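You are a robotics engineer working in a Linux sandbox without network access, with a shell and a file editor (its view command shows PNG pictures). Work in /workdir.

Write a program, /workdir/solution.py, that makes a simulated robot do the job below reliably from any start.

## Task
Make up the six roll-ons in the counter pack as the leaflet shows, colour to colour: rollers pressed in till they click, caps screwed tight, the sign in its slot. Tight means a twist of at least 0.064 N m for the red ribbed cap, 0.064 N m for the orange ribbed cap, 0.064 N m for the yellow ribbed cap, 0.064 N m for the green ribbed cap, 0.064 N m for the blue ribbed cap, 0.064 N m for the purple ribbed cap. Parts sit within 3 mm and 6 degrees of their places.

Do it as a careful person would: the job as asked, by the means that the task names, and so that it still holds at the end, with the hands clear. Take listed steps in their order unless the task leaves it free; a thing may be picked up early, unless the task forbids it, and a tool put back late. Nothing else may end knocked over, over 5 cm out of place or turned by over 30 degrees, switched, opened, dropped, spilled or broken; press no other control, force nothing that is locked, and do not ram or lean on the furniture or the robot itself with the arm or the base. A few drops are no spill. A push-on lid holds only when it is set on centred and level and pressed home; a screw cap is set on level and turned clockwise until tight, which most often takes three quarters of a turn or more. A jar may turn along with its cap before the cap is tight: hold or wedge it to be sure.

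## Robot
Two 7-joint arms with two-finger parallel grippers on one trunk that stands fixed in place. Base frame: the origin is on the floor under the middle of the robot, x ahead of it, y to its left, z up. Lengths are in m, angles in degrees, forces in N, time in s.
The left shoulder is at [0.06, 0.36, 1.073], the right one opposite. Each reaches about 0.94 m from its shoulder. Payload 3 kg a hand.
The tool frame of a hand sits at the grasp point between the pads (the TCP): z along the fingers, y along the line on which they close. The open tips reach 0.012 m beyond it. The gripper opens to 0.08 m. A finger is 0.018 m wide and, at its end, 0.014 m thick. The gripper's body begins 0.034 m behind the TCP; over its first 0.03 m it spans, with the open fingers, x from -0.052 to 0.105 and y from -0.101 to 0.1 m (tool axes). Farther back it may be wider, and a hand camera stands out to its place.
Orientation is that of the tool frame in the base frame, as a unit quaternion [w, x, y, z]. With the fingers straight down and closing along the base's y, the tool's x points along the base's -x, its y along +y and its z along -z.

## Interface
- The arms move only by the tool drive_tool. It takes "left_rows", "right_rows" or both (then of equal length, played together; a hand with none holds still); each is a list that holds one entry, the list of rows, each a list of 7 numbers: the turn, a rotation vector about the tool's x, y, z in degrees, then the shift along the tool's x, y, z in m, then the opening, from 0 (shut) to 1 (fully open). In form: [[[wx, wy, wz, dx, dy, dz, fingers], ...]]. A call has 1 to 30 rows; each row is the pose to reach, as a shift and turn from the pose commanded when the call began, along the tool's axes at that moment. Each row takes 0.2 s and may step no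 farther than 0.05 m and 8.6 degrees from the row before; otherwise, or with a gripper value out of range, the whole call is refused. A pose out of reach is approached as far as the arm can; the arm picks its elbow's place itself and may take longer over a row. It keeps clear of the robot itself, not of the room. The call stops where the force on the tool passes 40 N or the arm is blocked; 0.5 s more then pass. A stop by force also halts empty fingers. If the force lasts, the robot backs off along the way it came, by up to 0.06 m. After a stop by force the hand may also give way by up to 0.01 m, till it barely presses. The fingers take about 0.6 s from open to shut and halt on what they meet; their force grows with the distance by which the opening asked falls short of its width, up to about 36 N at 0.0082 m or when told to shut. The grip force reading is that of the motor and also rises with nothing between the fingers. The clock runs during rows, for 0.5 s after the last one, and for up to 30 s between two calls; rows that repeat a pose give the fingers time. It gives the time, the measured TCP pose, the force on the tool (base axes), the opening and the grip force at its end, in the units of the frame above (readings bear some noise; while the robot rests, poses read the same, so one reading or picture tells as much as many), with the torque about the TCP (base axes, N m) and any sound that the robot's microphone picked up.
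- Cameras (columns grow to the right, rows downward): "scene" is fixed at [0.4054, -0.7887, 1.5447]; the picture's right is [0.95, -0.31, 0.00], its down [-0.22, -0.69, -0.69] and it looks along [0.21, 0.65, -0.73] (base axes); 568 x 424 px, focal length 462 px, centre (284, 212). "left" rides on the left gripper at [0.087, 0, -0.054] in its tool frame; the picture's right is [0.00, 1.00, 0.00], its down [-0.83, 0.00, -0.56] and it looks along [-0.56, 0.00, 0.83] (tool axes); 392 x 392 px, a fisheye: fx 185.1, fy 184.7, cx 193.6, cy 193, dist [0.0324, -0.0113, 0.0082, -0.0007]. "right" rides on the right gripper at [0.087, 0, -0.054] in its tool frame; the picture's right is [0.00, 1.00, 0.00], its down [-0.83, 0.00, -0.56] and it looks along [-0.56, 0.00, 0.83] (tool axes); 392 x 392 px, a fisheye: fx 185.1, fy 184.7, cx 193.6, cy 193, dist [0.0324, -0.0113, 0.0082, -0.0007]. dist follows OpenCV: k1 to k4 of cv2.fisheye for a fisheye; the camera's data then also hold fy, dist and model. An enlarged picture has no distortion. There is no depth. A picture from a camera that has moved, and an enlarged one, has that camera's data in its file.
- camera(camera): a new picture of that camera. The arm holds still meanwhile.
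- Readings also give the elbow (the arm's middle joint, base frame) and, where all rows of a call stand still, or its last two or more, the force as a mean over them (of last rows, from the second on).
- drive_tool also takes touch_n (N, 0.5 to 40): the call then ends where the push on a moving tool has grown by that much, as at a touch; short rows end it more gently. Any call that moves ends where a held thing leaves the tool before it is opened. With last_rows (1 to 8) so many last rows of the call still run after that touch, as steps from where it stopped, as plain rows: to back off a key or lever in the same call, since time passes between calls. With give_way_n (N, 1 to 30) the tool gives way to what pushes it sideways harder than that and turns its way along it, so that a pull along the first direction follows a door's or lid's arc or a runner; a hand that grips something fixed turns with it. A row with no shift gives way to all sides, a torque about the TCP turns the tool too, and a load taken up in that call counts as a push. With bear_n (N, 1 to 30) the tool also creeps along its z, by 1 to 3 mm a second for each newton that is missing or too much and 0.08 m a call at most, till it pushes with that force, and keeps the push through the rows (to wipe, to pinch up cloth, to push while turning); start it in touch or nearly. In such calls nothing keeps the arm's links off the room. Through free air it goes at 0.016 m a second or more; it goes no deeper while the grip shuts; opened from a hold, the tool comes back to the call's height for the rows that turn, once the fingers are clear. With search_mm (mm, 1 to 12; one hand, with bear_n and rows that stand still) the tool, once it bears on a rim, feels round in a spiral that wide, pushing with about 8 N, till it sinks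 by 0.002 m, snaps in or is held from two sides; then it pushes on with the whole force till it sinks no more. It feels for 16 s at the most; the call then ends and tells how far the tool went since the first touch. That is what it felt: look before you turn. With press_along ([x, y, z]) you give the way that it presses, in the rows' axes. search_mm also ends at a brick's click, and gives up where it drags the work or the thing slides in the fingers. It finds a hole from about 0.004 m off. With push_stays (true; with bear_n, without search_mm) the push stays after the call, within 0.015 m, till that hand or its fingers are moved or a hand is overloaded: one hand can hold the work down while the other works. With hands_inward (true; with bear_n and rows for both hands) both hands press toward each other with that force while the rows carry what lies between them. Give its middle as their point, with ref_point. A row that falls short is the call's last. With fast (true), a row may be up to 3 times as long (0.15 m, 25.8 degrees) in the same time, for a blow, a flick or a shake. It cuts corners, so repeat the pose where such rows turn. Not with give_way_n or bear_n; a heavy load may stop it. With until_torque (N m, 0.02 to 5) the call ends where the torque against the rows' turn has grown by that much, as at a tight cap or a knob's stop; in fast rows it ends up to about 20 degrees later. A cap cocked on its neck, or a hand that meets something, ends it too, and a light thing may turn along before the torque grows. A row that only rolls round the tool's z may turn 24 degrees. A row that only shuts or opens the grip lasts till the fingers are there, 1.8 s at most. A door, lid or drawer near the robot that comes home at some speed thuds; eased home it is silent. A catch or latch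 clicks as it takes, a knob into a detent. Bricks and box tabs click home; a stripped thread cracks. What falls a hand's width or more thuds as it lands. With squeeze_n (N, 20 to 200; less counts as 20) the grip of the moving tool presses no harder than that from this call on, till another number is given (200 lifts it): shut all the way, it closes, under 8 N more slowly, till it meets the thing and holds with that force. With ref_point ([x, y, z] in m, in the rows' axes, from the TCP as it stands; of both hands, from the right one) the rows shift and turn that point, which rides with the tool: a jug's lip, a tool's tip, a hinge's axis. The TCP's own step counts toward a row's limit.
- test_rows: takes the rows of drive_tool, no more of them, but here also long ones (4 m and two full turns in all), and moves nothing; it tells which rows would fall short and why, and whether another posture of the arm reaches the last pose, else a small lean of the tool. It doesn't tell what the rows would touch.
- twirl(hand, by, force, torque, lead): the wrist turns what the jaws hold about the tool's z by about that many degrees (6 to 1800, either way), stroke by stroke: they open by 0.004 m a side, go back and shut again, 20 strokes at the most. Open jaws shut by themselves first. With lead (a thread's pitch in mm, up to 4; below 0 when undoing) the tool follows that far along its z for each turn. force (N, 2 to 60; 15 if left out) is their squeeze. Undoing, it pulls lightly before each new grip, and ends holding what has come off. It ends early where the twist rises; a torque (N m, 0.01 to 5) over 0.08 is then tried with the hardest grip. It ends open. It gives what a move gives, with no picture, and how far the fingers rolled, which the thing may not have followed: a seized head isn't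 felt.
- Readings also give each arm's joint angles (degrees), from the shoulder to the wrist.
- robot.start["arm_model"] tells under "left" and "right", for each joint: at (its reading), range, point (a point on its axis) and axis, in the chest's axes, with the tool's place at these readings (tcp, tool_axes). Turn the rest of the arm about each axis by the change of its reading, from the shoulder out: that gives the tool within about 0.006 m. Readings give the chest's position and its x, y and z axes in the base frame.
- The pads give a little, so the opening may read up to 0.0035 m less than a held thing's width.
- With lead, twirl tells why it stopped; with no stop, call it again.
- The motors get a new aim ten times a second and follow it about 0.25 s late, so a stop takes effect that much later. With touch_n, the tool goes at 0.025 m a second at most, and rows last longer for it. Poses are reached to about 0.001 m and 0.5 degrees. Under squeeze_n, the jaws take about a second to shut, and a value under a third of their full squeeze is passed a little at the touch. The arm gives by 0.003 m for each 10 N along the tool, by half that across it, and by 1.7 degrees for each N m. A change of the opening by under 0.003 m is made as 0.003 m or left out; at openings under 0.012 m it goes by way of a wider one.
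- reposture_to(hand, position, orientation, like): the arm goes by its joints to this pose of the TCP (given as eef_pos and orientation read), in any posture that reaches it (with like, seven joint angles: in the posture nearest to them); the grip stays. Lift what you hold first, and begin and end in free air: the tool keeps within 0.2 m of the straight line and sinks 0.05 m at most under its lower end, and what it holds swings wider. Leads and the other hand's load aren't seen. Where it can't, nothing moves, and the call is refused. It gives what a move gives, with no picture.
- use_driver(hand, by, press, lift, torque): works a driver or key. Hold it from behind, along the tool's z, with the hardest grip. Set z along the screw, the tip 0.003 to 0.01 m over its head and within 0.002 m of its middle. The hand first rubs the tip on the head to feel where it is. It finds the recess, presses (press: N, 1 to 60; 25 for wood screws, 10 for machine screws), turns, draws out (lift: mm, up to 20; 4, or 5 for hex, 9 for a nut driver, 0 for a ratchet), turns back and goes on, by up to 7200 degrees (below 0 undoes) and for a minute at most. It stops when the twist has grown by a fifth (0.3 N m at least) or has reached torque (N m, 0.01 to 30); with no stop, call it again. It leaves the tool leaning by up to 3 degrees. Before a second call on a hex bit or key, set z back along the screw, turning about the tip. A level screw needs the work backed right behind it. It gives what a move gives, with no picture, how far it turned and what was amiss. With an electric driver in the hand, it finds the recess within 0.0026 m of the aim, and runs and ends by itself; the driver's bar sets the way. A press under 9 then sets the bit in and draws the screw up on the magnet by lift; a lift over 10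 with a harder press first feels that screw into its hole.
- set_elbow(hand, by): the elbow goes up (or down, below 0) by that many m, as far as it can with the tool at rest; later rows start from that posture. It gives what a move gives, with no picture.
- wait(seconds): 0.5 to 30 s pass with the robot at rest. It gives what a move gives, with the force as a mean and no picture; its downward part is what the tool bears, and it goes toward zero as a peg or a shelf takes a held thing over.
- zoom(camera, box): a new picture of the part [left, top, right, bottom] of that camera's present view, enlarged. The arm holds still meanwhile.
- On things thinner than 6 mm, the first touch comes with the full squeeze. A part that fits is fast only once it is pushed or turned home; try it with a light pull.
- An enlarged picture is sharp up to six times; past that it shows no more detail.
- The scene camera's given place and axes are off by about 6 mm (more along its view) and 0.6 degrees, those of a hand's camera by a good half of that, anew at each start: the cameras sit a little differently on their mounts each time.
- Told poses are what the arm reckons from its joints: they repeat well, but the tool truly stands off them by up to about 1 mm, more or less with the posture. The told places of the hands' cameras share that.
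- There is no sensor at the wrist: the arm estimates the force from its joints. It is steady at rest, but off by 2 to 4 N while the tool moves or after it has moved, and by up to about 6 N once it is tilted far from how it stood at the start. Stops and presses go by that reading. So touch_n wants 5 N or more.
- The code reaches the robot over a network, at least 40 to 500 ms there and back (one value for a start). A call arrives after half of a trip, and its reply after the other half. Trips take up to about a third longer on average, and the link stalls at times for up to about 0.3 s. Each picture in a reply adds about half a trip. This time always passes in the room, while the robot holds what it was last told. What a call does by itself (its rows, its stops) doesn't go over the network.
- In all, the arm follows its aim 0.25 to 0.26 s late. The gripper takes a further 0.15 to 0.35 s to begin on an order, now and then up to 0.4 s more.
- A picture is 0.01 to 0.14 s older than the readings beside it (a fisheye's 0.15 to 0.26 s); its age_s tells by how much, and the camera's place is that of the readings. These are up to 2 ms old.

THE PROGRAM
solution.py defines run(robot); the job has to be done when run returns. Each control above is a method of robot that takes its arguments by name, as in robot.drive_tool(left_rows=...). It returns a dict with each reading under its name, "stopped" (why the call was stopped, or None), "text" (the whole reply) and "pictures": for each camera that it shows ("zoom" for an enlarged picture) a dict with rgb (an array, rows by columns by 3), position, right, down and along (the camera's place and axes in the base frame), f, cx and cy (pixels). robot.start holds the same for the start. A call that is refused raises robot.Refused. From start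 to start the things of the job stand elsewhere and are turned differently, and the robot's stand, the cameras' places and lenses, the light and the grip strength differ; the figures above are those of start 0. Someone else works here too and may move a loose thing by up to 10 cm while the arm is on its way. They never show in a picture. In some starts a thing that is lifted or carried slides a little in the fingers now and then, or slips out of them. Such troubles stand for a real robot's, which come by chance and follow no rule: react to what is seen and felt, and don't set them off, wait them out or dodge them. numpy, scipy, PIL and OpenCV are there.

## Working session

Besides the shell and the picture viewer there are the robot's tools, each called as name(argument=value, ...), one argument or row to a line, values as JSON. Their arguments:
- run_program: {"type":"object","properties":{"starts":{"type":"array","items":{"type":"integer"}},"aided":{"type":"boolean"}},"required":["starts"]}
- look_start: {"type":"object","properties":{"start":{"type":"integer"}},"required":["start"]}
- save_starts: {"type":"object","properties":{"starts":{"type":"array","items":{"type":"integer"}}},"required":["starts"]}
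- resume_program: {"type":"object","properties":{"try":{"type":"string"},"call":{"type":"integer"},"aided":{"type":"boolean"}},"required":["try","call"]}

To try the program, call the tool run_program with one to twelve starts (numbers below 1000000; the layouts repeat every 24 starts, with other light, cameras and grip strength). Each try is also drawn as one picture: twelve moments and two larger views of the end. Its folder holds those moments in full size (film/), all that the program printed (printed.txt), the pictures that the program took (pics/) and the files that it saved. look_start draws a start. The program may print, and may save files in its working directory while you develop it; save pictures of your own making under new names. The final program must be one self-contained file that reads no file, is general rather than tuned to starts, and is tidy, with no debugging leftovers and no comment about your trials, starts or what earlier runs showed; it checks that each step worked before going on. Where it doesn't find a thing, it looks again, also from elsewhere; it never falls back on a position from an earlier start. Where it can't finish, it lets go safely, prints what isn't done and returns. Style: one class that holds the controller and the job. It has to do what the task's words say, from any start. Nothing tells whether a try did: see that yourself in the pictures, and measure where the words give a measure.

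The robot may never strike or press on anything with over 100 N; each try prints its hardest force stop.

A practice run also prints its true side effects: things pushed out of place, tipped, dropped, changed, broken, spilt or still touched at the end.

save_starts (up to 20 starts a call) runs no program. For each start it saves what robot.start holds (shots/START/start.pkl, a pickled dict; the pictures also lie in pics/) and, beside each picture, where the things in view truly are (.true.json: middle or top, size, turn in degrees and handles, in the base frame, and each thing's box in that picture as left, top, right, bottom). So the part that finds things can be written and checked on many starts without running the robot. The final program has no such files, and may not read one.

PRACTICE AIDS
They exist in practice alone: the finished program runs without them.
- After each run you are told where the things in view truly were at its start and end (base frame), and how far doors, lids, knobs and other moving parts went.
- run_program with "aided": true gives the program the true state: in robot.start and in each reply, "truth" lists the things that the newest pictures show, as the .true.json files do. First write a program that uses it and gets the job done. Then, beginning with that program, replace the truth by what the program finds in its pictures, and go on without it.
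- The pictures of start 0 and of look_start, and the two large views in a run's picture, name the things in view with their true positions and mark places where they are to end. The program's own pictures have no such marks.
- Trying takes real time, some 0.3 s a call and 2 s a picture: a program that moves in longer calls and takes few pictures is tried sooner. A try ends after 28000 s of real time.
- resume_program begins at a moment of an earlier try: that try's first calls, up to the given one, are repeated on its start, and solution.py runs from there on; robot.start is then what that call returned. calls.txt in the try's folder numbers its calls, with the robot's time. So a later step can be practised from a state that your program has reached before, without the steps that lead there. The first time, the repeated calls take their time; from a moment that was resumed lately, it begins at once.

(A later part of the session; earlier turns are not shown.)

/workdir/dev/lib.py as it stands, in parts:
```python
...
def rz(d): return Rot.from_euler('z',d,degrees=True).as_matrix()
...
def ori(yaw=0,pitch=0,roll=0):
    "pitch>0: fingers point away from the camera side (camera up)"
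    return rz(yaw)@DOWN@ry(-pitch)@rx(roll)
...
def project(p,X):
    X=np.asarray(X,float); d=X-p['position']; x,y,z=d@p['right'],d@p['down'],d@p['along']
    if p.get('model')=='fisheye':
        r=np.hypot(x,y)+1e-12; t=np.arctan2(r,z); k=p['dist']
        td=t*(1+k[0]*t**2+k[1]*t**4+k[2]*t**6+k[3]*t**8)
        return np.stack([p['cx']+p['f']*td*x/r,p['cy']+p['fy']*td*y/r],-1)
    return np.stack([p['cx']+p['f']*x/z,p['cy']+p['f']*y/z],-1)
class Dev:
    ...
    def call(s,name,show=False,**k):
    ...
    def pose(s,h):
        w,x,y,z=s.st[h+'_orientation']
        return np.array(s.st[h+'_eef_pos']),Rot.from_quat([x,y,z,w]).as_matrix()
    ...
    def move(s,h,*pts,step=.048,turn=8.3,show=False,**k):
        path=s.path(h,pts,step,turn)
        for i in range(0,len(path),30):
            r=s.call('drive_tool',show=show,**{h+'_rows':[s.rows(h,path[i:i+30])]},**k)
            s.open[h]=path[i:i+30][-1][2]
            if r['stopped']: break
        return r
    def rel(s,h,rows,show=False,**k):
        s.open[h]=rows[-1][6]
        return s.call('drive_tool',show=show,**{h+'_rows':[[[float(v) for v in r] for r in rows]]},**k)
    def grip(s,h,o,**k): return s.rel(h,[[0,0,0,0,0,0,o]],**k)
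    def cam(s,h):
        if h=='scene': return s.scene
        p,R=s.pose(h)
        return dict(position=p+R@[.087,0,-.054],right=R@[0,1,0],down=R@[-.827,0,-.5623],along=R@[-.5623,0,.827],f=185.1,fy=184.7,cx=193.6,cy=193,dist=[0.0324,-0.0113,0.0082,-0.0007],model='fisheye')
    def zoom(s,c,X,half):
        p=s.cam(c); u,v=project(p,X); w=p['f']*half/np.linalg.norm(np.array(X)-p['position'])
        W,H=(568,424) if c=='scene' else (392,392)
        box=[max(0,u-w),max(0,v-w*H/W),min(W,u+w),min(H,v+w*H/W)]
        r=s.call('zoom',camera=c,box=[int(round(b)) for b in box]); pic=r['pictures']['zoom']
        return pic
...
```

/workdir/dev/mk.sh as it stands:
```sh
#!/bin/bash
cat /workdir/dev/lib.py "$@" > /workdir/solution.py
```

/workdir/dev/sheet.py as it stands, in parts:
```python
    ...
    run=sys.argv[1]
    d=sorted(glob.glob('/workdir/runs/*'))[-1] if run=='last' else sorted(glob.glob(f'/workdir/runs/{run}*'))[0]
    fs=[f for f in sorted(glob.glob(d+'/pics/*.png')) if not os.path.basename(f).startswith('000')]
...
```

View /workdir/tmp/a.png

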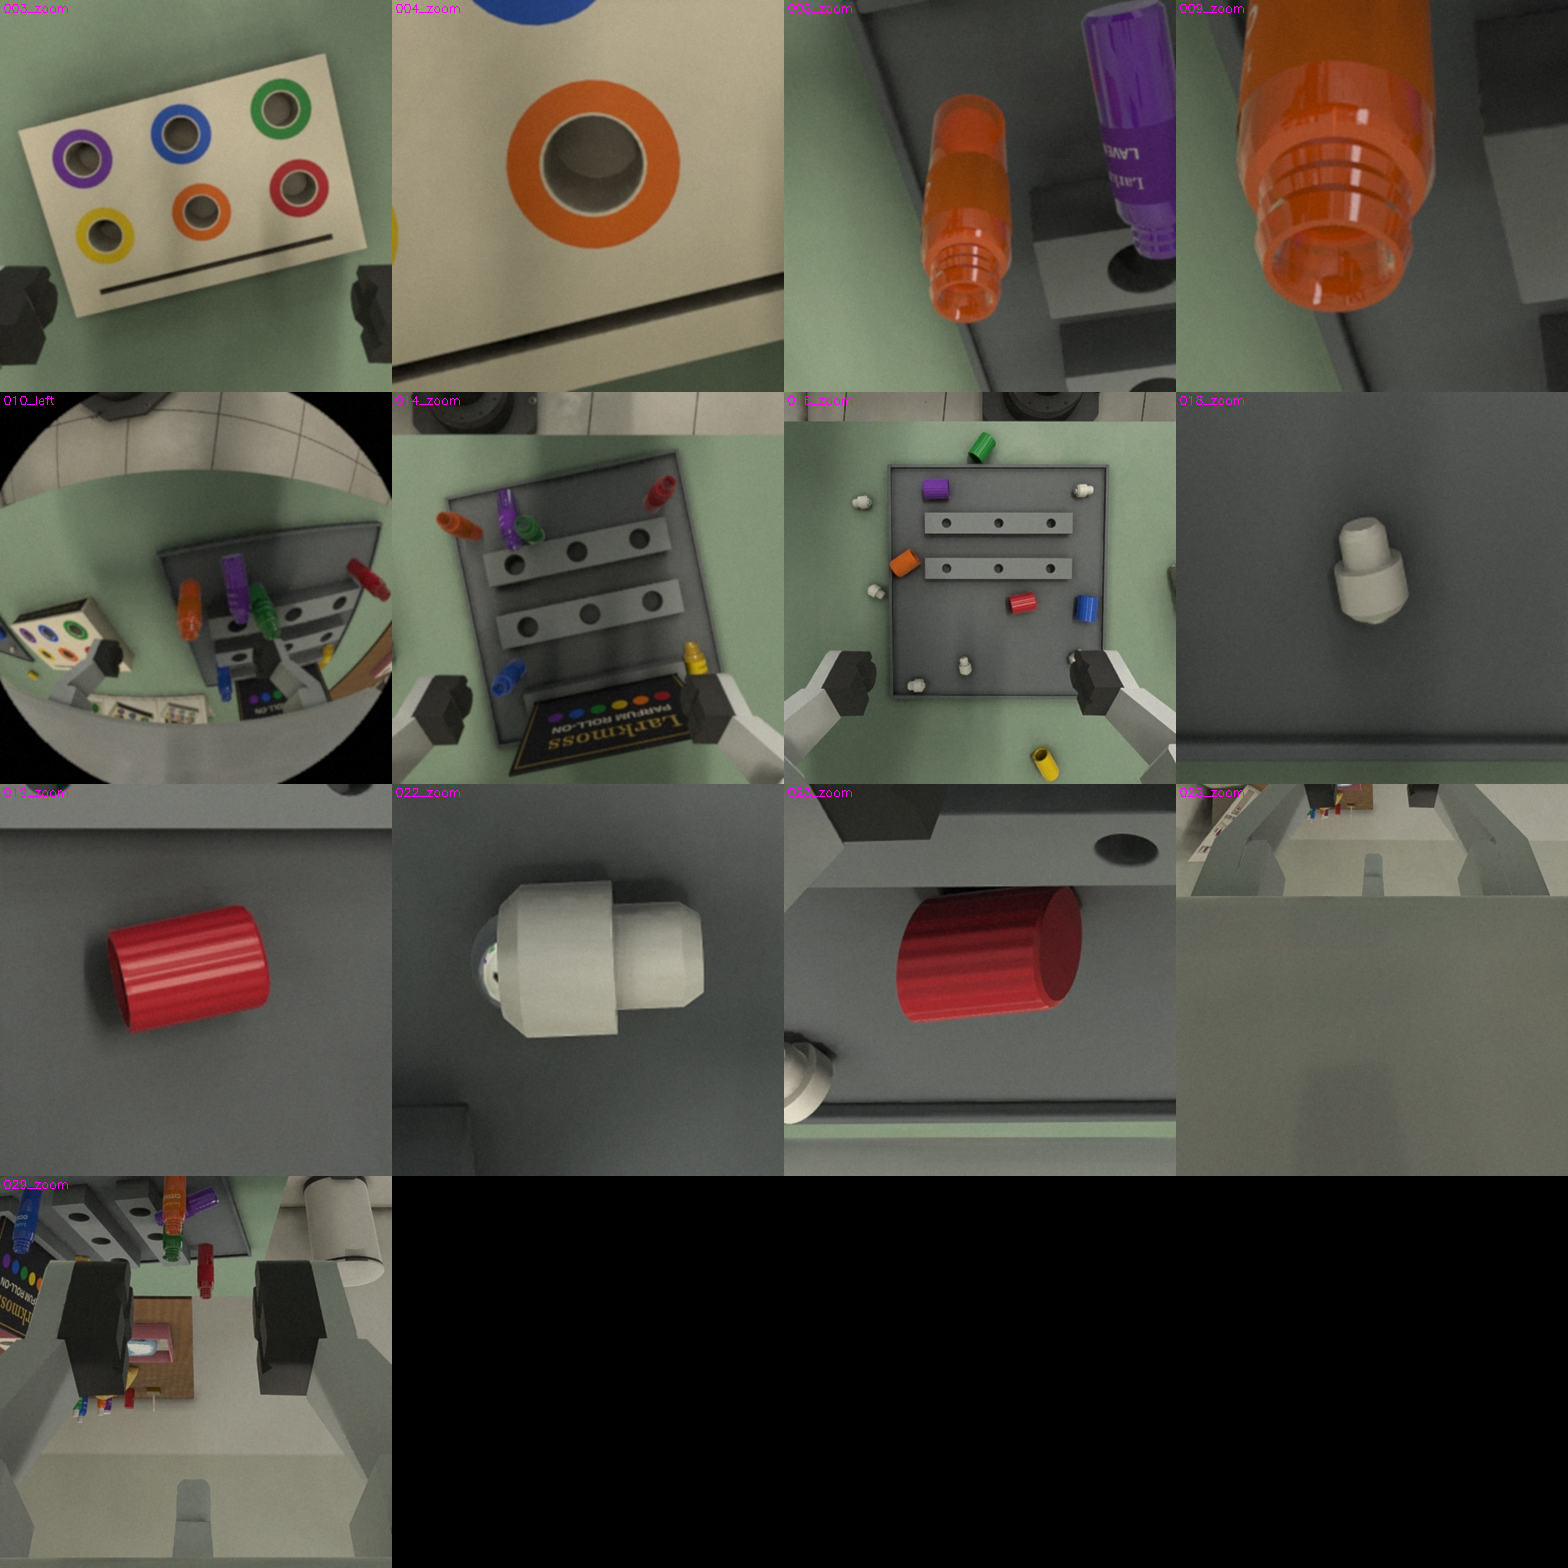

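```bash
cd /workdir/dev; cat > tools.py <<'E'
from lib import *
import glob,os
def rundir(run): return sorted(glob.glob('/workdir/runs/*'))[-1] if run=='last' else sorted(glob.glob(f'/workdir/runs/{int(run):03d}_*'))[0]
def load(run,i=None):
    f=run if i is None else glob.glob(rundir(run)+f'/pics/{i:03d}_*.png')[0]
    p={k:(np.array(v) if isinstance(v,list) else v) for k,v in json.load(open(f[:-4]+'.json')).items()}
    p['rgb']=cv2.imread(f)[:,:,::-1].copy(); return p
def ortho(p,c,ex,ey,hw,hh,res,grid=None):
    a=np.arange(-hw,hw,res); b=np.arange(-hh,hh,res)
    X=np.array(c)+a[None,:,None]*np.array(ex)+b[:,None,None]*np.array(ey)
    uv=project(p,X).astype(np.float32)-.5
    im=cv2.remap(p['rgb'],uv[...,0],uv[...,1],cv2.INTER_CUBIC)[:,:,::-1].copy()
    if grid:
        for k in range(-int(hw/grid),int(hw/grid)+1):
            x=int(round((k*grid+hw)/res)); 
            if x<im.shape[1]: im[:,x]=im[:,x]*.6+np.array([255,255,0])*.4
            cv2.putText(im,'%g'%round(k*grid*1000,1),(x+1,10),0,.33,(255,0,255),1)
        for k in range(-int(hh/grid),int(hh/grid)+1):
            y=int(round((k*grid+hh)/res)); 
            if y<im.shape[0]: im[y]=im[y]*.6+np.array([255,255,0])*.4
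            cv2.putText(im,'%g'%round(k*grid*1000,1),(1,y-1),0,.33,(255,0,255),1)
    return im
def hcat(ims):
    H=max(i.shape[0] for i in ims); return np.hstack([np.pad(i,((0,H-i.shape[0]),(0,4),(0,0))) for i in ims])
def vcat(ims):
    W=max(i.shape[1] for i in ims); return np.vstack([np.pad(i,((0,4),(0,W-i.shape[1]),(0,0))) for i in ims])
def save(im,n='a'): cv2.imwrite(f'/workdir/tmp/{n}.png',im)
E
python3 - <<'E'
from tools import *
R=rz(-76)
a=ortho(load(4,3),[.72,.092,.77],R[:,0],-R[:,1],.11,.075,.00025,.01)
R=rz(-177+90)
b=ortho(load(4,22),[0.595,-0.127,0.753],[0,1,0],[.527,0,.85],.016,.016,.00006,.002)
c=ortho(load(4,16),[.70,-.25,.752],[0,1,0],[1,0,0],.16,.16,.0005,.02)
R=rz(12)
d=ortho(load(4,14),[.68,.41,.76],R[:,1],R[:,0],.16,.16,.0005,.02)
save(vcat([hcat([a,b]),hcat([c,d])]))
print(load(4,22)['position'])
E
```

```text
[ 0.5135 -0.1263  0.8439]
```

View /workdir/tmp/a.png

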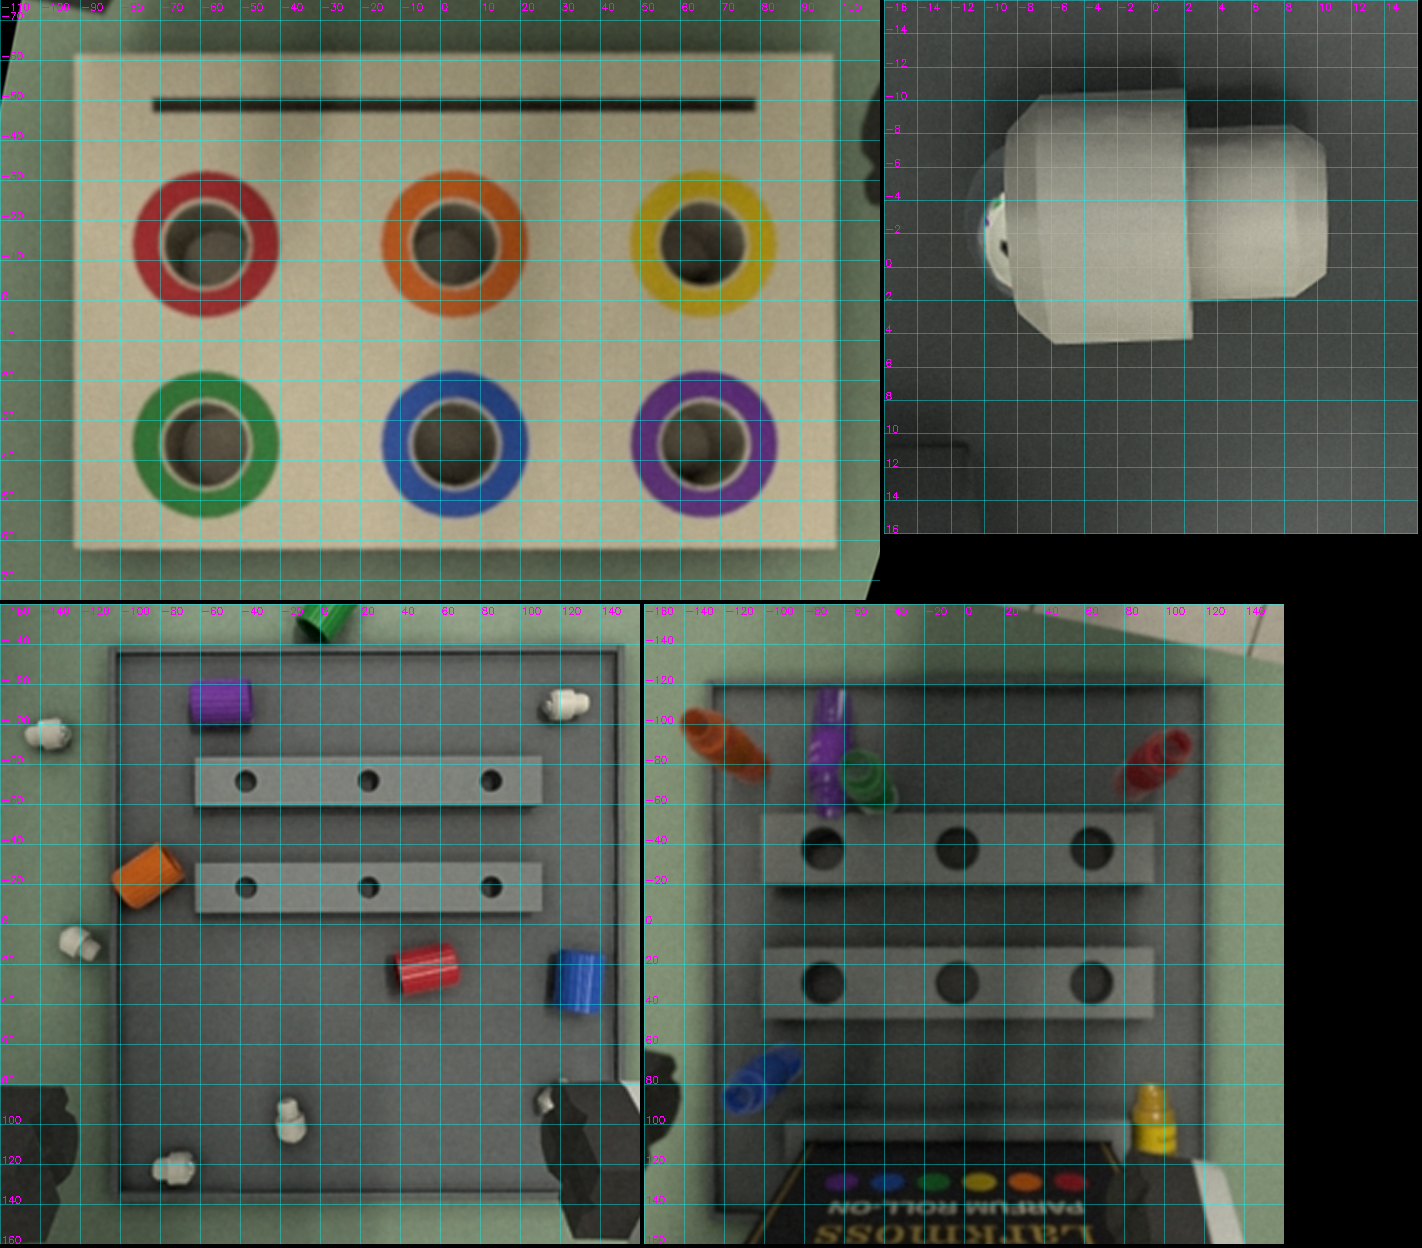

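```bash
cd /workdir/dev; cat > e2.py <<'E'
def run(robot):
    d=Dev(robot)
    pk=np.array([.72,.092,.77]); Rp=rz(-76)
    hole=pk+Rp@[-.062,.014,0]
    b=np.array([.589,.484,.778])
    R=ori(0)
    d.move('left',(b+[0,0,.15],R,.5),(b+[0,0,.012],R))
    d.grip('left',0,show='grip bottle')
    d.move('left',(b+[0,0,.15],R),(hole+[0,0,.12],R),(hole+[0,0,.05],R),show='above hole')
    d.zoom('left',hole,.03)
    d.move('left',(hole+[0,0,.005],R),touch_n=8,show='insert')
    d.call('wait',seconds=1,show=True)
    d.rel('left',[[0,0,0,0,0,-.002,0]],show='up')
    d.rel('left',[[0,0,15*i,0,0,0,0] for i in (1,2,3)],show='turn')
    d.grip('left',.5)
    d.move('left',(hole+[0,0,.15],R))
    d.zoom('scene',hole+[0,0,.02],.06)
    # plug: ball to -y, stem to +y ; camera side +y
    p=np.array([0.595,-0.127,0.753]); u=rz(-87)[:,0]
    R=ori(-87); g=p-u*(.0025+.0095)+[0,0,.0062]
    d.move('right',(g+[0,0,.1],R,.35),(g+[0,0,.02],R))
    d.zoom('right',p,.03)
    d.move('right',(g,R),show='at plug')
    d.grip('right',0,show='grip plug')
    d.zoom('right',p,.03)
    d.move('right',(g+[0,0,.2],R))
    H=np.array([.52,0,1.02]); RA=ori(90,-45); RB=ori(-90,-45)
    d.move('right',(H+[0,-.1,0],ori(0)),(H+[0,-.1,0],ori(90)),(H,RA),show='A there')
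    print(d.st['right_joint angles'])
    zB=RB[:,2]; tgt=H+RA@[-.0105-.012,0,.0062]
    d.move('left',(H+[0,.25,.05],ori(-90),.35),(tgt-.06*zB,RB),show='B near')
    print(d.st['left_joint angles'])
    d.zoom('left',H,.04); d.zoom('right',H,.04); d.zoom('scene',H+[0,0,.03],.14)
    d.move('left',(tgt-.015*zB,RB),step=.01,show='B nearer')
    d.zoom('left',H,.03); d.zoom('right',H,.03)
    d.move('left',(tgt,RB),step=.005,show='B there')
    print(tgt)
    d.zoom('left',H,.03); d.zoom('right',H,.03); d.zoom('scene',H+[0,0,.03],.1)
E
./mk.sh e2.py
```

```text
(no output)
```

run_program(
  starts=[2],
)

```text
start 2: the program crashed; ended at 37 s after 27 calls; force stops 0; side effects: ro roller is still touched; picture: runs/005_start2/film.png
truly, at the start (base frame, m): counter pack middle [0.72, 0.092, 0.755], turned -76.0 degrees; red slim bottle middle [0.589, 0.484, 0.778], turned -121.0 degrees; orange slim bottle middle [0.62, 0.289, 0.778], turned 27.0 degrees; yellow slim bottle middle [0.771, 0.531, 0.756], turned 103.0 degrees; green slim bottle middle [0.624, 0.357, 0.778], turned -88.0 degrees; blue slim bottle middle [0.767, 0.337, 0.778], turned 40.0 degrees; purple slim bottle middle [0.61, 0.333, 0.765], turned -25.0 degrees; black sign middle [0.788, 0.433, 0.805], turned -78.0 degrees; roller plug middle [0.802, -0.264, 0.753], turned 101.0 degrees; red ribbed cap middle [0.725, -0.197, 0.757], turned 12.0 degrees; roller plug middle [0.607, -0.386, 0.747], turned -172.0 degrees; orange ribbed cap middle [0.679, -0.334, 0.757], turned -146.0 degrees; roller plug middle [0.825, -0.321, 0.753], turned -178.0 degrees; yellow ribbed cap middle [0.923, -0.166, 0.75], turned -151.0 degrees; roller plug middle [0.595, -0.127, 0.753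], turned -177.0 degrees; green ribbed cap middle [0.545, -0.244, 0.75], turned -126.0 degrees
truly, at the end (base frame, m): counter pack middle [0.72, 0.092, 0.755], turned -76.0 degrees; red slim bottle middle [0.719, 0.155, 0.778], turned -167.0 degrees; orange slim bottle middle [0.62, 0.289, 0.778], turned 27.0 degrees; yellow slim bottle middle [0.771, 0.531, 0.756], turned 103.0 degrees; green slim bottle middle [0.624, 0.357, 0.778], turned -88.0 degrees; blue slim bottle middle [0.767, 0.337, 0.778], turned 40.0 degrees; purple slim bottle middle [0.61, 0.333, 0.765], turned -27.0 degrees; black sign middle [0.788, 0.433, 0.805], turned -78.0 degrees; roller plug middle [0.803, -0.265, 0.753], turned 101.0 degrees; red ribbed cap middle [0.726, -0.198, 0.757], turned 11.0 degrees; roller plug middle [0.607, -0.386, 0.747], turned -172.0 degrees; orange ribbed cap middle [0.68, -0.334, 0.757], turned -146.0 degrees; roller plug middle [0.825, -0.322, 0.753], turned -178.0 degrees; yellow ribbed cap middle [0.923, -0.166, 0.75], turned -151.0 degrees; roller plug middle [0.52, -0.034, 1.008], turned 25.0 degrees; green ribbed cap middle [0.545, -0.244, 0.75], turned -126.0 degrees
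17, -0.02] | opening: 0.0191 | grasp_force: 26.8
[14 at plug] t: 20.7 | eef_pos: [0.5944, -0.1153, 0.762] | force: [-1.2, -4.0, 8.7] | moment: [0.17, 0.52, 0.08] | opening: 0.0292 | grasp_force: 1.4
[15 grip plug] t: 21.9 | eef_pos: [0.5938, -0.1143, 0.7608] | force: [-1.3, 1.2, 5.2] | mean force: [-1.2, -0.46, 6.38] | moment: [0.01, 0.03, -0.13] | opening: 0.0083 | grasp_force: 26.8
[18 A there] t: 29.6 | eef_pos: [0.5198, -0.042, 1.0208] | force: [0.7, 2.2, -1.4] | moment: [-0.21, -0.03, -0.02] | opening: 0.0083 | grasp_force: 26.5 | right hand out of reach, approached as far as the arm can: row 26 (row 26: the arm would meet the other arm; short by 0.008 m and 4.0 degrees)
[37.8, 14.6, 3.6, 105.6, -20.5, 78.5, -40.9]
[19 B near] t: 34.1 | eef_pos: [0.5194, 0.1917, 1.0637] | force: [1.2, 0.5, 0.3] | moment: [-0.13, -0.04, 0.16] | opening: 0.0281 | grasp_force: 0.0 | left hand out of reach, approached as far as the arm can: row 13 (row 13: the arm would meet the other arm; short by 0.035 m and 6.0 degrees)
[-87.1, 18.9, 114.8, 126.7, -27.5, 68.7, -48.8]
[23 B nearer] t: 35.4 | eef_pos: [0.5199, 0.1903, 1.0626] | force: [0.1, 0.0, 2.0] | moment: [-0.13, -0.13, 0.14] | opening: 0.0281 | grasp_force: 0.1 | left hand out of reach, approached as far as the arm can: row 1 (row 1: the arm would meet the other arm; short by 0.009 m and 2.0 degrees)
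[26 B there] t: 36.4 | eef_pos: [0.5199, 0.1903, 1.0626] | force: [0.0, 0.0, 1.9] | moment: [-0.13, -0.13, 0.14] | opening: 0.0281 | grasp_force: 0.0 | left hand out of reach, approached as far as the arm can: row 1 (row 1: the arm would meet the other arm; short by 0.005 m and 1.0 degrees)
Traceback (most recent call last):
  File "solution.py", line 110, in run
    d.move('left',(tgt,RB),step=.005,show='B there')
    ~~~~~~^^^^^^^^^^^^^^^^^^^^^^^^^^^^^^^^^^^^^^^^^^
  File "solution.py", line 55, in move
    r=s.call('drive_tool',show=show,**{h+'_rows':[s.rows(h,path[i:i+30])]},**k)
  File "solution.py", line 26, in call
    r=getattr(s.r,name)(**k); s.n+=1
Refused: row 1 steps farther than a row can; nothing moved
```

```bash
cd /workdir; python3 dev/sheet.py last all 4 340
```

```text
(no output)
```

View /workdir/tmp/a.png

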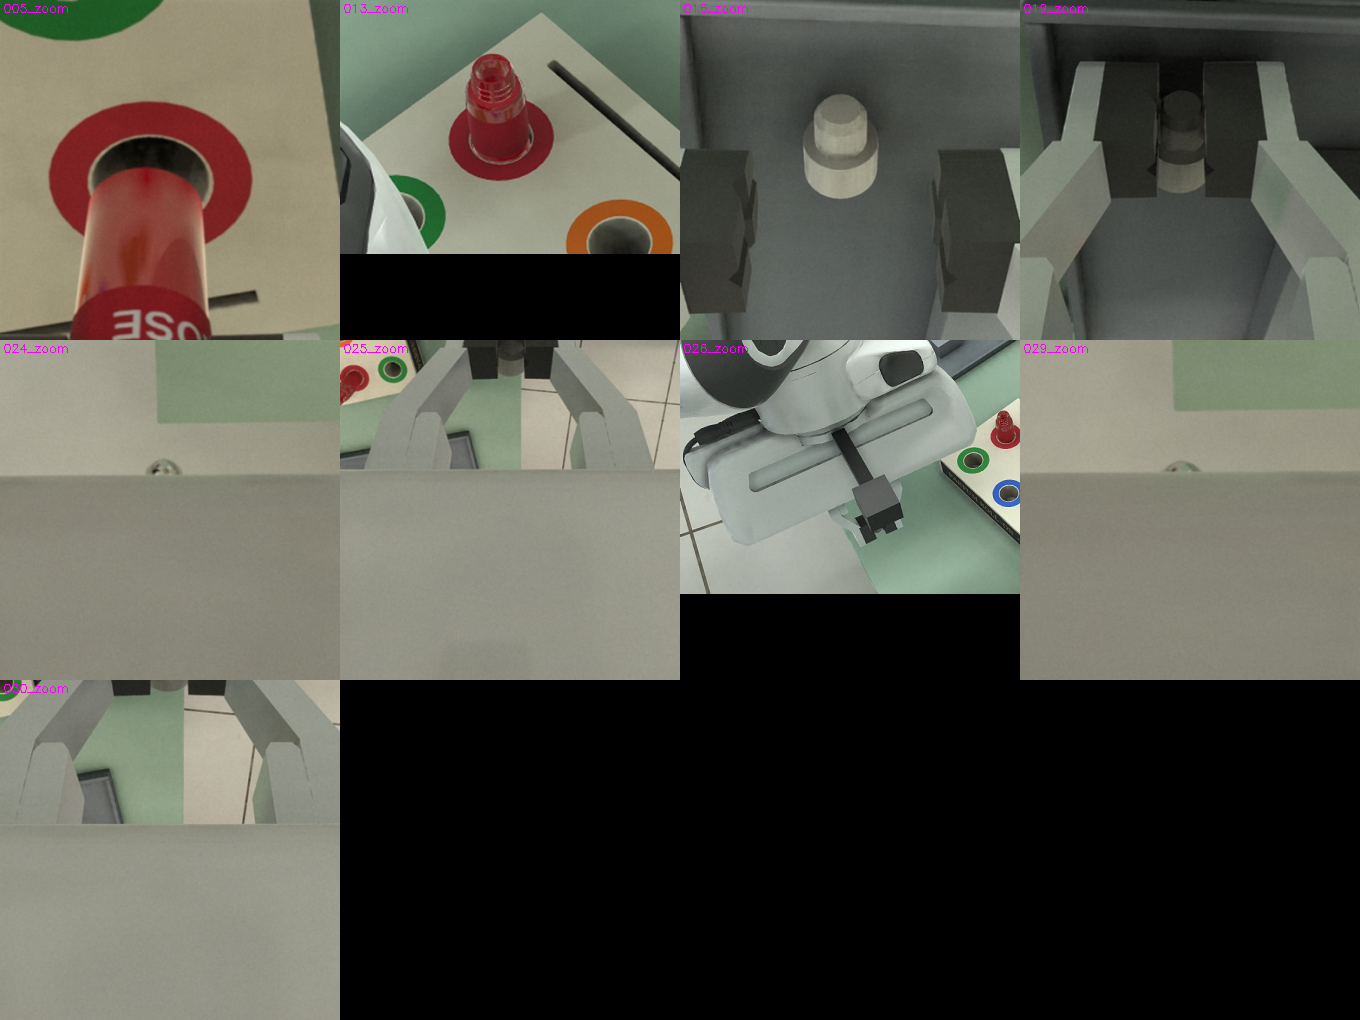

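```bash
cd /workdir; head -8 runs/005_start2/printed.txt | cut -c1-420; cd dev; sed -i 's/fingers point away from the camera side (camera up)/fingers point away from the camera side (camera down)/' lib.py; cat > e3.py <<'E'
def run(robot):
    d=Dev(robot); d.open={'left':.35,'right':0}
    H=np.array([.52,0,1.02]); RA=ori(90,45); RB=ori(-90,45)
    d.move('left',([.55,.35,1.05],ori(-90)))
    d.move('right',(H+[0,-.1,0],ori(0)),(H+[0,-.1,0],ori(90)),(H,RA),show='A there')
    print(d.st['right_joint angles'])
    zB=RB[:,2]; tgt=H+RA@[-.0105-.012,0,.0075]
    d.move('left',(tgt-.06*zB,RB),show='B near')
    print(d.st['left_joint angles'])
    d.zoom('left',H,.04); d.zoom('right',H,.04); d.zoom('scene',H+[0,0,.03],.14)
    d.move('left',(tgt-.015*zB,RB),step=.01,show='B nearer')
    d.zoom('left',H,.03); d.zoom('right',H,.03)
    d.move('left',(tgt,RB),step=.005,show='B there')
    print(tgt)
    d.zoom('left',H,.03); d.zoom('right',H,.03); d.zoom('scene',H+[0,0,.03],.1)
E
./mk.sh e3.py; sed -n 14,19p ../runs/005_start2/calls.txt
```

```text
[2 grip bottle] t: 4.3 | eef_pos: [0.5883, 0.4839, 0.7902] | force: [-0.9, 0.1, 0.2] | mean force: [-0.62, 0.0, 0.37] | moment: [-0.27, -0.22, 0.08] | opening: 0.0191 | grasp_force: 26.4
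[3 above hole] t: 7.5 | eef_pos: [0.7194, 0.1551, 0.8202] | force: [-0.8, 1.3, 1.4] | moment: [-0.16, -0.19, 0.04] | opening: 0.0191 | grasp_force: 27.0
[5 insert] t: 9.8 | eef_pos: [0.7182, 0.1561, 0.7901] | force: [0.6, 0.7, 1.0] | moment: [-0.09, -0.19, 0.04] | opening: 0.0191 | grasp_force: 26.6 | stopped in row 1 (left hand): the force on the tool changed by as much as was asked; the commanded pose now lies on the row's line, as far along as the tool got
[6 wait] t: 11.4 | eef_pos: [0.5085, -0.2348, 1.0673] | force: [1.5, 0.9, -0.6] | mean force: [1.47, 0.92, -0.56] | moment: [-0.07, 0.01, -0.17] | opening: 0.0799 | grasp_force: 0.1
[7 up] t: 12.2 | eef_pos: [0.7182, 0.1561, 0.7922] | force: [-0.1, 0.5, 0.4] | moment: [-0.05, -0.29, 0.01] | opening: 0.0191 | grasp_force: 26.8
[8 turn] t: 13.4 | eef_pos: [0.7182, 0.1559, 0.7919] | force: [-0.6, 0.2, 1.4] | moment: [0.04, -0.17, -0.02] | opening: 0.0191 | grasp_force: 26.8
[14 at plug] t: 20.7 | eef_pos: [0.5944, -0.1153, 0.762] | force: [-1.2, -4.0, 8.7] | moment: [0.17, 0.52, 0.08] | opening: 0.0292 | grasp_force: 1.4
[15 grip plug] t: 21.9 | eef_pos: [0.5938, -0.1143, 0.7608] | force: [-1.3, 1.2, 5.2] | mean force: [-1.2, -0.46, 6.38] | moment: [0.01, 0.03, -0.13] | opening: 0.0083 | grasp_force: 26.8
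14 20.7 s drive_tool
15 21.9 s drive_tool
16 22.0 s zoom
17 23.6 s drive_tool
18 29.6 s drive_tool
19 34.1 s drive_tool
```

resume_program(
  try="005_start2",
  call=17,
  aided=true,
)

```text
start 2: the program crashed; ended at 35 s after 5 calls; force stops 0; side effects: ro roller is still touched; picture: runs/006_start2/film.png
truly, at the start (base frame, m): counter pack middle [0.72, 0.092, 0.755], turned -76.0 degrees; red slim bottle middle [0.589, 0.484, 0.778], turned -121.0 degrees; orange slim bottle middle [0.62, 0.289, 0.778], turned 27.0 degrees; yellow slim bottle middle [0.771, 0.531, 0.756], turned 103.0 degrees; green slim bottle middle [0.624, 0.357, 0.778], turned -88.0 degrees; blue slim bottle middle [0.767, 0.337, 0.778], turned 40.0 degrees; purple slim bottle middle [0.61, 0.333, 0.765], turned -25.0 degrees; black sign middle [0.788, 0.433, 0.805], turned -78.0 degrees; roller plug middle [0.802, -0.264, 0.753], turned 101.0 degrees; red ribbed cap middle [0.725, -0.197, 0.757], turned 12.0 degrees; roller plug middle [0.607, -0.386, 0.747], turned -172.0 degrees; orange ribbed cap middle [0.679, -0.334, 0.757], turned -146.0 degrees; roller plug middle [0.825, -0.321, 0.753], turned -178.0 degrees; yellow ribbed cap middle [0.923, -0.166, 0.75], turned -151.0 degrees; roller plug middle [0.595, -0.127, 0.753], turned -177.0 degrees; green ribbed cap middle [0.545, -0.244, 0.75], turned -126.0 degrees
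truly, at the end (base frame, m): counter pack middle [0.72, 0.092, 0.755], turned -76.0 degrees; red slim bottle middle [0.719, 0.155, 0.778], turned -167.0 degrees; orange slim bottle middle [0.62, 0.289, 0.778], turned 27.0 degrees; yellow slim bottle middle [0.771, 0.531, 0.756], turned 103.0 degrees; green slim bottle middle [0.624, 0.357, 0.778], turned -88.0 degrees; blue slim bottle middle [0.767, 0.337, 0.778], turned 40.0 degrees; purple slim bottle middle [0.61, 0.333, 0.765], turned -27.0 degrees; black sign middle [0.788, 0.433, 0.805], turned -78.0 degrees; roller plug middle [0.803, -0.265, 0.753], turned 101.0 degrees; red ribbed cap middle [0.726, -0.198, 0.757], turned 11.0 degrees; roller plug middle [0.607, -0.386, 0.747], turned -172.0 degrees; orange ribbed cap middle [0.68, -0.334, 0.757], turned -146.0 degrees; roller plug middle [0.825, -0.322, 0.753], turned -178.0 degrees; yellow ribbed cap middle [0.923, -0.166, 0.75], turned -151.0 degrees; roller plug middle [0.52, 0.015, 1.025], turned -51.0 degrees; green ribbed cap middle [0.545, -0.244, 0.75], turned -126.0 degrees
[2 A there] t: 32.7 | eef_pos: [0.5193, -0.0006, 1.0202] | force: [0.3, -0.5, -0.5] | moment: [0.13, -0.15, -0.24] | opening: 0.0083 | grasp_force: 26.7
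[30.1, 3.6, 1.6, 128.7, 65.8, 41.3, -107.7]
[3 B near] t: 34.9 | eef_pos: [0.5187, 0.0633, 1.0718] | force: [0.6, 0.8, 1.5] | moment: [-0.02, -0.11, 0.19] | opening: 0.0281 | grasp_force: 0.1
[20.0, -5.6, 3.8, 131.8, 58.1, 50.0, -104.1]
Traceback (most recent call last):
  File "solution.py", line 84, in run
    d.zoom('left',H,.04); d.zoom('right',H,.04); d.zoom('scene',H+[0,0,.03],.14)
                                                 ~~~~~~^^^^^^^^^^^^^^^^^^^^^^^^^
  File "solution.py", line 68, in zoom
    p=s.cam(c); u,v=project(p,X); w=p['f']*half/np.linalg.norm(np.array(X)-p['position'])
                    ~~~~~~~^^^^^
  File "solution.py", line 14, in project
    X=np.asarray(X,float); d=X-p['position']; x,y,z=d@p['right'],d@p['down'],d@p['along']
                               ~^^^^^^^^^^^^
TypeError: 'NoneType' object is not subscriptable
```

```bash
cd /workdir; ls runs runs/*6_*/pics; python3 dev/sheet.py last all 4 340
```

```text
runs:
003_start3
004_start2
005_start2
006_start2

runs/006_start2/pics:
027_zoom.json
027_zoom.png
028_zoom.json
028_zoom.png
```

View /workdir/tmp/a.png

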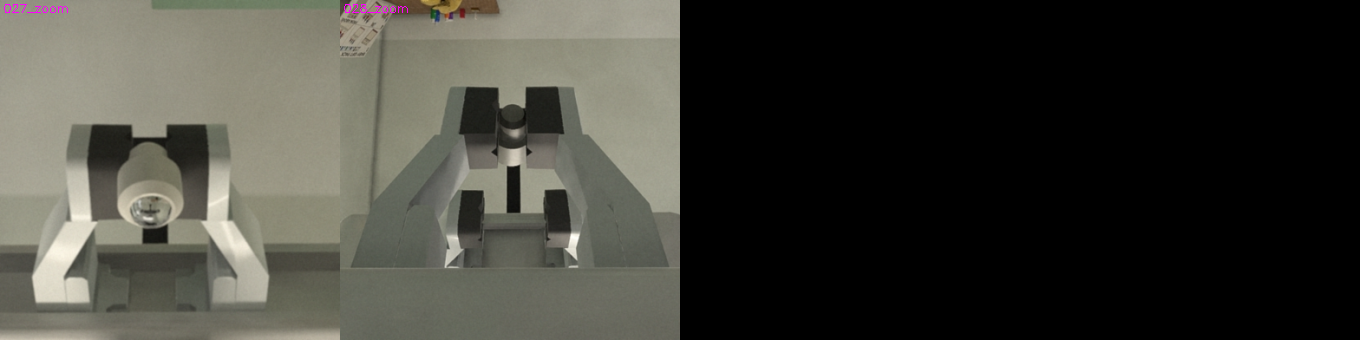

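```bash
cd /workdir/dev; python3 - <<'E'
s=open('lib.py').read()
s=s.replace("        if h=='scene': return s.scene\n","        if h=='scene':\n            if s.scene is None: s.scene=s.call('camera',camera='scene')['pictures']['scene']\n            return s.scene\n")
open('lib.py','w').write(s)
E
cat > e3.py <<'E'
def run(robot):
    d=Dev(robot); d.open={'left':.35,'right':0}
    H=np.array([.52,0,1.02]); RA=ori(90,45); RB=ori(-90,45)
    zB=RB[:,2]; tgt=H+RA@[-.0105-.012,0,.0075]
    d.move('left',(tgt-.015*zB,RB),step=.01,show='B nearer')
    d.zoom('left',H,.03); d.zoom('right',H,.03)
    d.move('left',(tgt,RB),step=.005,show='B there')
    print(tgt)
    d.zoom('left',H,.03); d.zoom('right',H,.03); d.zoom('scene',H+[0,0,.03],.1)
    d.grip('left',0,show='B grips')
    print(d.st['right_force'])
    d.grip('right',.35,show='A opens')
    d.rel('left',[[0,0,0,0,0,-.03,0]],show='B back')
    d.zoom('left',d.pose('left')[0]+.012*zB,.03); d.zoom('right',d.pose('left')[0]+.012*zB,.03)
    d.move('right',(H+[0,-.25,.03],ori(90)))
    pk=np.array([.72,.092,.77]); Rp=rz(-76)
    hole=pk+Rp@[-.062,.014,0]
    d.move('left',(hole+[0,0,.15],ori(-90)),(hole+[0,0,.07],ori(-90)),show='above')
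    d.zoom('left',hole+[0,0,.045],.03)
    d.move('left',(hole+[0,0,.03],ori(-90)),touch_n=6,show='touch')
    d.zoom('left',hole+[0,0,.045],.03)
    d.rel('left',[[0,0,0,0,0,0,0]]*15,bear_n=25,show='press')
    d.zoom('left',hole+[0,0,.045],.03)
    d.rel('left',[[0,0,0,0,0,-.005,0]],show='relax')
    d.grip('left',.35)
    d.move('left',(hole+[0,0,.09],ori(-90)))
    d.zoom('left',hole+[0,0,.045],.03)
E
./mk.sh e3.py; tail -5 ../runs/006_start2/calls.txt
```

```text
18 26.5 s drive_tool
19 32.7 s drive_tool
20 34.9 s drive_tool
21 35.0 s zoom
22 35.1 s zoom
```

resume_program(
  try="006_start2",
  call=20,
  aided=true,
)

```text
start 2: the program ran to its end; ended at 56 s after 24 calls; force stops 0; side effects: none; picture: runs/007_start2/film.png
truly, at the start (base frame, m): counter pack middle [0.72, 0.092, 0.755], turned -76.0 degrees; red slim bottle middle [0.589, 0.484, 0.778], turned -121.0 degrees; orange slim bottle middle [0.62, 0.289, 0.778], turned 27.0 degrees; yellow slim bottle middle [0.771, 0.531, 0.756], turned 103.0 degrees; green slim bottle middle [0.624, 0.357, 0.778], turned -88.0 degrees; blue slim bottle middle [0.767, 0.337, 0.778], turned 40.0 degrees; purple slim bottle middle [0.61, 0.333, 0.765], turned -25.0 degrees; black sign middle [0.788, 0.433, 0.805], turned -78.0 degrees; roller plug middle [0.802, -0.264, 0.753], turned 101.0 degrees; red ribbed cap middle [0.725, -0.197, 0.757], turned 12.0 degrees; roller plug middle [0.607, -0.386, 0.747], turned -172.0 degrees; orange ribbed cap middle [0.679, -0.334, 0.757], turned -146.0 degrees; roller plug middle [0.825, -0.321, 0.753], turned -178.0 degrees; yellow ribbed cap middle [0.923, -0.166, 0.75], turned -151.0 degrees; roller plug middle [0.595, -0.127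, 0.753], turned -177.0 degrees; green ribbed cap middle [0.545, -0.244, 0.75], turned -126.0 degrees
truly, at the end (base frame, m): counter pack middle [0.72, 0.092, 0.755], turned -76.0 degrees; red slim bottle middle [0.719, 0.156, 0.778], turned -169.0 degrees; orange slim bottle middle [0.62, 0.289, 0.778], turned 27.0 degrees; yellow slim bottle middle [0.771, 0.531, 0.756], turned 103.0 degrees; green slim bottle middle [0.624, 0.357, 0.778], turned -88.0 degrees; blue slim bottle middle [0.767, 0.337, 0.778], turned 40.0 degrees; purple slim bottle middle [0.61, 0.333, 0.765], turned -27.0 degrees; black sign middle [0.788, 0.433, 0.805], turned -78.0 degrees; roller plug middle [0.803, -0.265, 0.753], turned 101.0 degrees; red ribbed cap middle [0.726, -0.198, 0.757], turned 11.0 degrees; roller plug middle [0.607, -0.386, 0.747], turned -172.0 degrees; orange ribbed cap middle [0.68, -0.334, 0.757], turned -146.0 degrees; roller plug middle [0.825, -0.322, 0.753], turned -178.0 degrees; yellow ribbed cap middle [0.923, -0.166, 0.75], turned -151.0 degrees; roller plug middle [0.719, 0.156, 0.814], turned -58.0 degrees; green ribbed cap middle [0.545, -0.244, 0.75], turned -126.0 degrees
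[1 B nearer] t: 36.5 | eef_pos: [0.5199, 0.0319, 1.0416] | force: [0.3, 1.4, 1.3] | moment: [-0.14, -0.11, 0.23] | opening: 0.0281 | grasp_force: 0.0
[4 B there] t: 38.2 | eef_pos: [0.5199, 0.0217, 1.0304] | force: [1.2, 1.7, 1.2] | moment: [-0.14, -0.01, 0.2] | opening: 0.0281 | grasp_force: 0.0
[0.52   0.0212 1.0306]
[9 B grips] t: 40.0 | eef_pos: [0.5198, 0.0218, 1.0304] | force: [1.1, 1.5, 0.5] | mean force: [1.1, 1.56, 0.79] | moment: [-0.13, -0.03, 0.24] | opening: 0.013 | grasp_force: 27.0
[-0.6, 0.6, -0.2]
[10 A opens] t: 41.1 | eef_pos: [0.5194, -0.0002, 1.0208] | force: [-0.4, 0.7, -0.3] | mean force: [-0.49, 0.67, -0.24] | moment: [-0.04, -0.04, -0.18] | opening: 0.0284 | grasp_force: 0.1
[11 B back] t: 42.0 | eef_pos: [0.5196, 0.0423, 1.0513] | force: [0.0, 1.3, 1.8] | moment: [0.06, -0.19, 0.2] | opening: 0.013 | grasp_force: 27.6
[15 above] t: 46.4 | eef_pos: [0.7192, 0.1553, 0.84] | force: [0.1, -0.5, 0.2] | moment: [0.03, -0.07, 0.0] | opening: 0.013 | grasp_force: 26.4
[17 touch] t: 48.3 | eef_pos: [0.7186, 0.1548, 0.8227] | force: [1.0, -0.2, 2.7] | moment: [-0.16, -0.18, -0.11] | opening: 0.013 | grasp_force: 26.8 | stopped in row 1 (left hand): the force on the tool changed by as much as was asked; the commanded pose now lies on the row's line, as far along as the tool got
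[19 press] t: 52.0 | eef_pos: [0.7215, 0.1545, 0.8217] | force: [-3.4, 1.6, 24.4] | mean force: [-3.0, 1.12, 22.74] | moment: [-0.02, -0.16, -0.09] | opening: 0.013 | grasp_force: 27.6
[21 relax] t: 53.0 | eef_pos: [0.7205, 0.1542, 0.8219] | force: [-1.5, 0.7, 17.7] | moment: [-0.09, -0.27, -0.1] | opening: 0.013 | grasp_force: 27.3
```

```bash
cd /workdir; python3 dev/sheet.py last all 4 340
```

```text
(no output)
```

View /workdir/tmp/a.png

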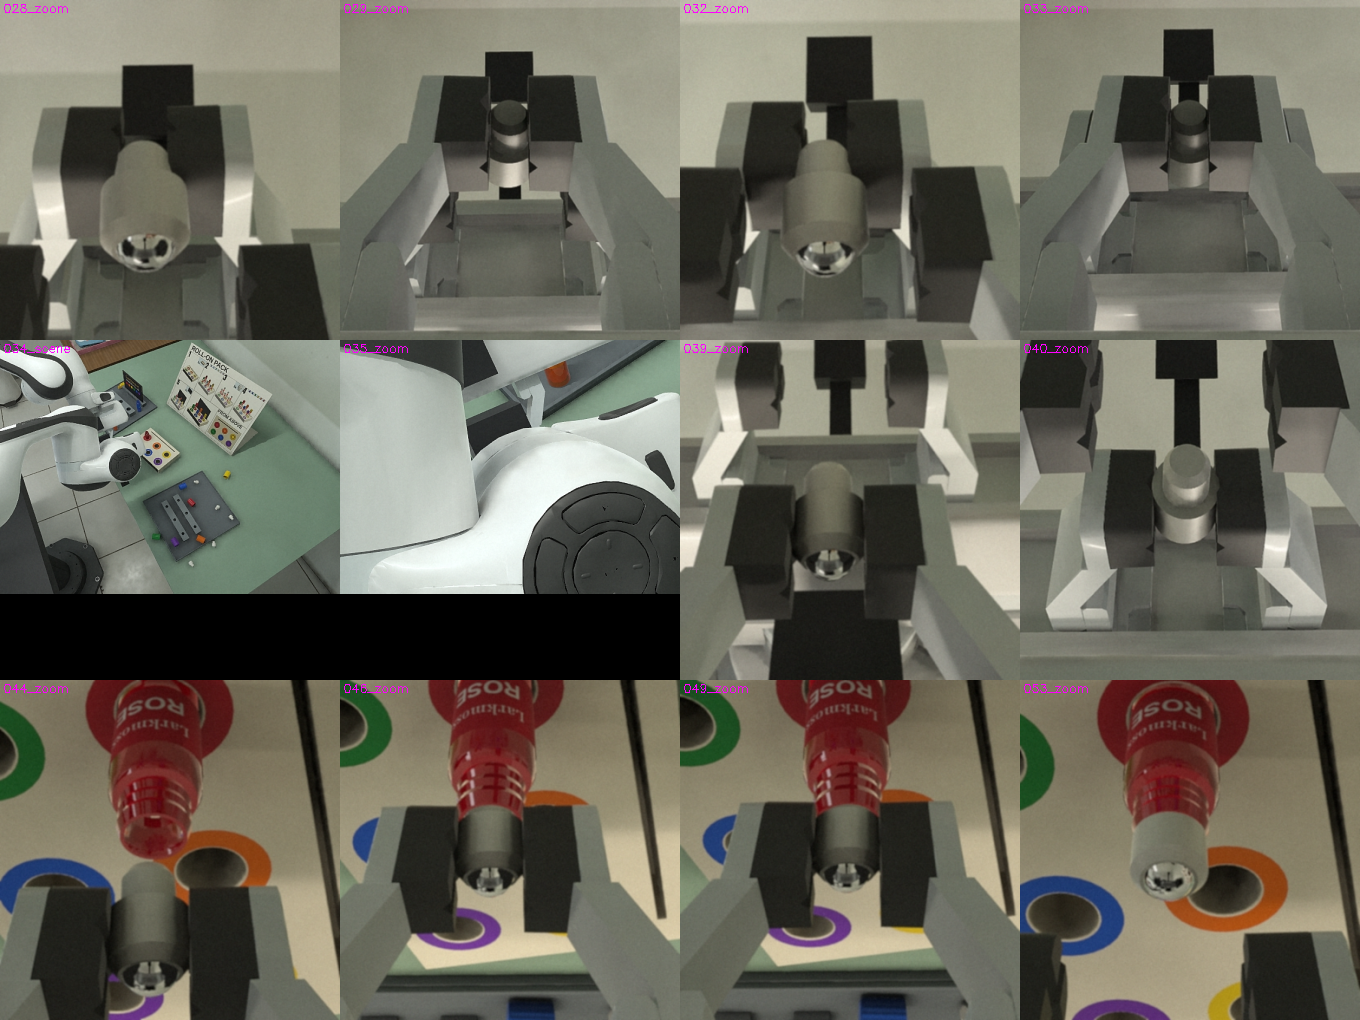

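```bash
cd /workdir/dev; cat > e4.py <<'E'
def run(robot):
    d=Dev(robot); d.open={'left':.35,'right':.35}
    pk=np.array([.72,.092,.77]); Rp=rz(-76)
    hole=pk+Rp@[-.062,.014,0]
    RL=ori(-90)
    d.move('left',(hole+[0,0,.075],RL,0),(hole+[0,0,.075],RL,0),(hole+[0,0,.075],RL,0))
    d.move('left',(hole+[0,0,.06],RL),touch_n=6,show='touch')
    for i in range(4):
        r=d.rel('left',[[0,0,0,0,0,.002,0]],show='press')
    d.move('left',(hole+[0,0,.15],RL,.45))
    p=np.array([0.726,-0.198,0.7565]); u=rz(101)[:,0]
    R=ori(101); g=p-u*.008+[0,0,.004]
    d.move('right',(g+[0,0,.1],R,.36),(g+[0,0,.02],R))
    d.move('right',(g,R),show='at cap')
    d.grip('right',0,show='grip cap')
    d.zoom('right',p,.03)
    d.move('right',(g+[0,0,.2],R))
    H=np.array([.52,0,1.02]); RA=ori(90,45); RB=ori(-90,45)
    zB=RB[:,2]; tgt=H+RA@[-.011-.012,0,.004]
    d.move('left',(tgt-.08*zB,RB,.4))
    d.move('right',(H+[0,-.1,0],ori(90)),(H,RA),show='A there')
    d.move('left',(tgt-.02*zB,RB),(tgt,RB),step=.02,show='B there')
    d.zoom('left',H,.03); d.zoom('right',H,.03)
    d.grip('left',0,show='B grips')
    d.grip('right',.4,show='A opens')
    d.rel('left',[[0,0,0,0,0,-.04,0]],show='B back')
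    d.zoom('left',d.pose('left')[0]+.012*zB,.03); d.zoom('right',d.pose('left')[0]+.012*zB,.03)
    d.move('right',(H+[0,-.25,.03],ori(90)))
    d.move('left',(hole+[0,0,.15],RL),(hole+[0,0,.09],RL),show='above')
    d.zoom('left',hole+[0,0,.05],.035)
    d.move('left',(hole+[0,0,.03],RL),touch_n=6,show='touch')
    d.zoom('left',hole+[0,0,.04],.035)
    d.call('twirl',hand='left',by=360,force=15,torque=.07,lead=2,show=True)
    d.zoom('left',hole+[0,0,.04],.035)
E
./mk.sh e4.py; tail -3 ../runs/007_start2/calls.txt
```

```text
42 54.9 s drive_tool
43 55.9 s drive_tool
44 55.9 s zoom
```

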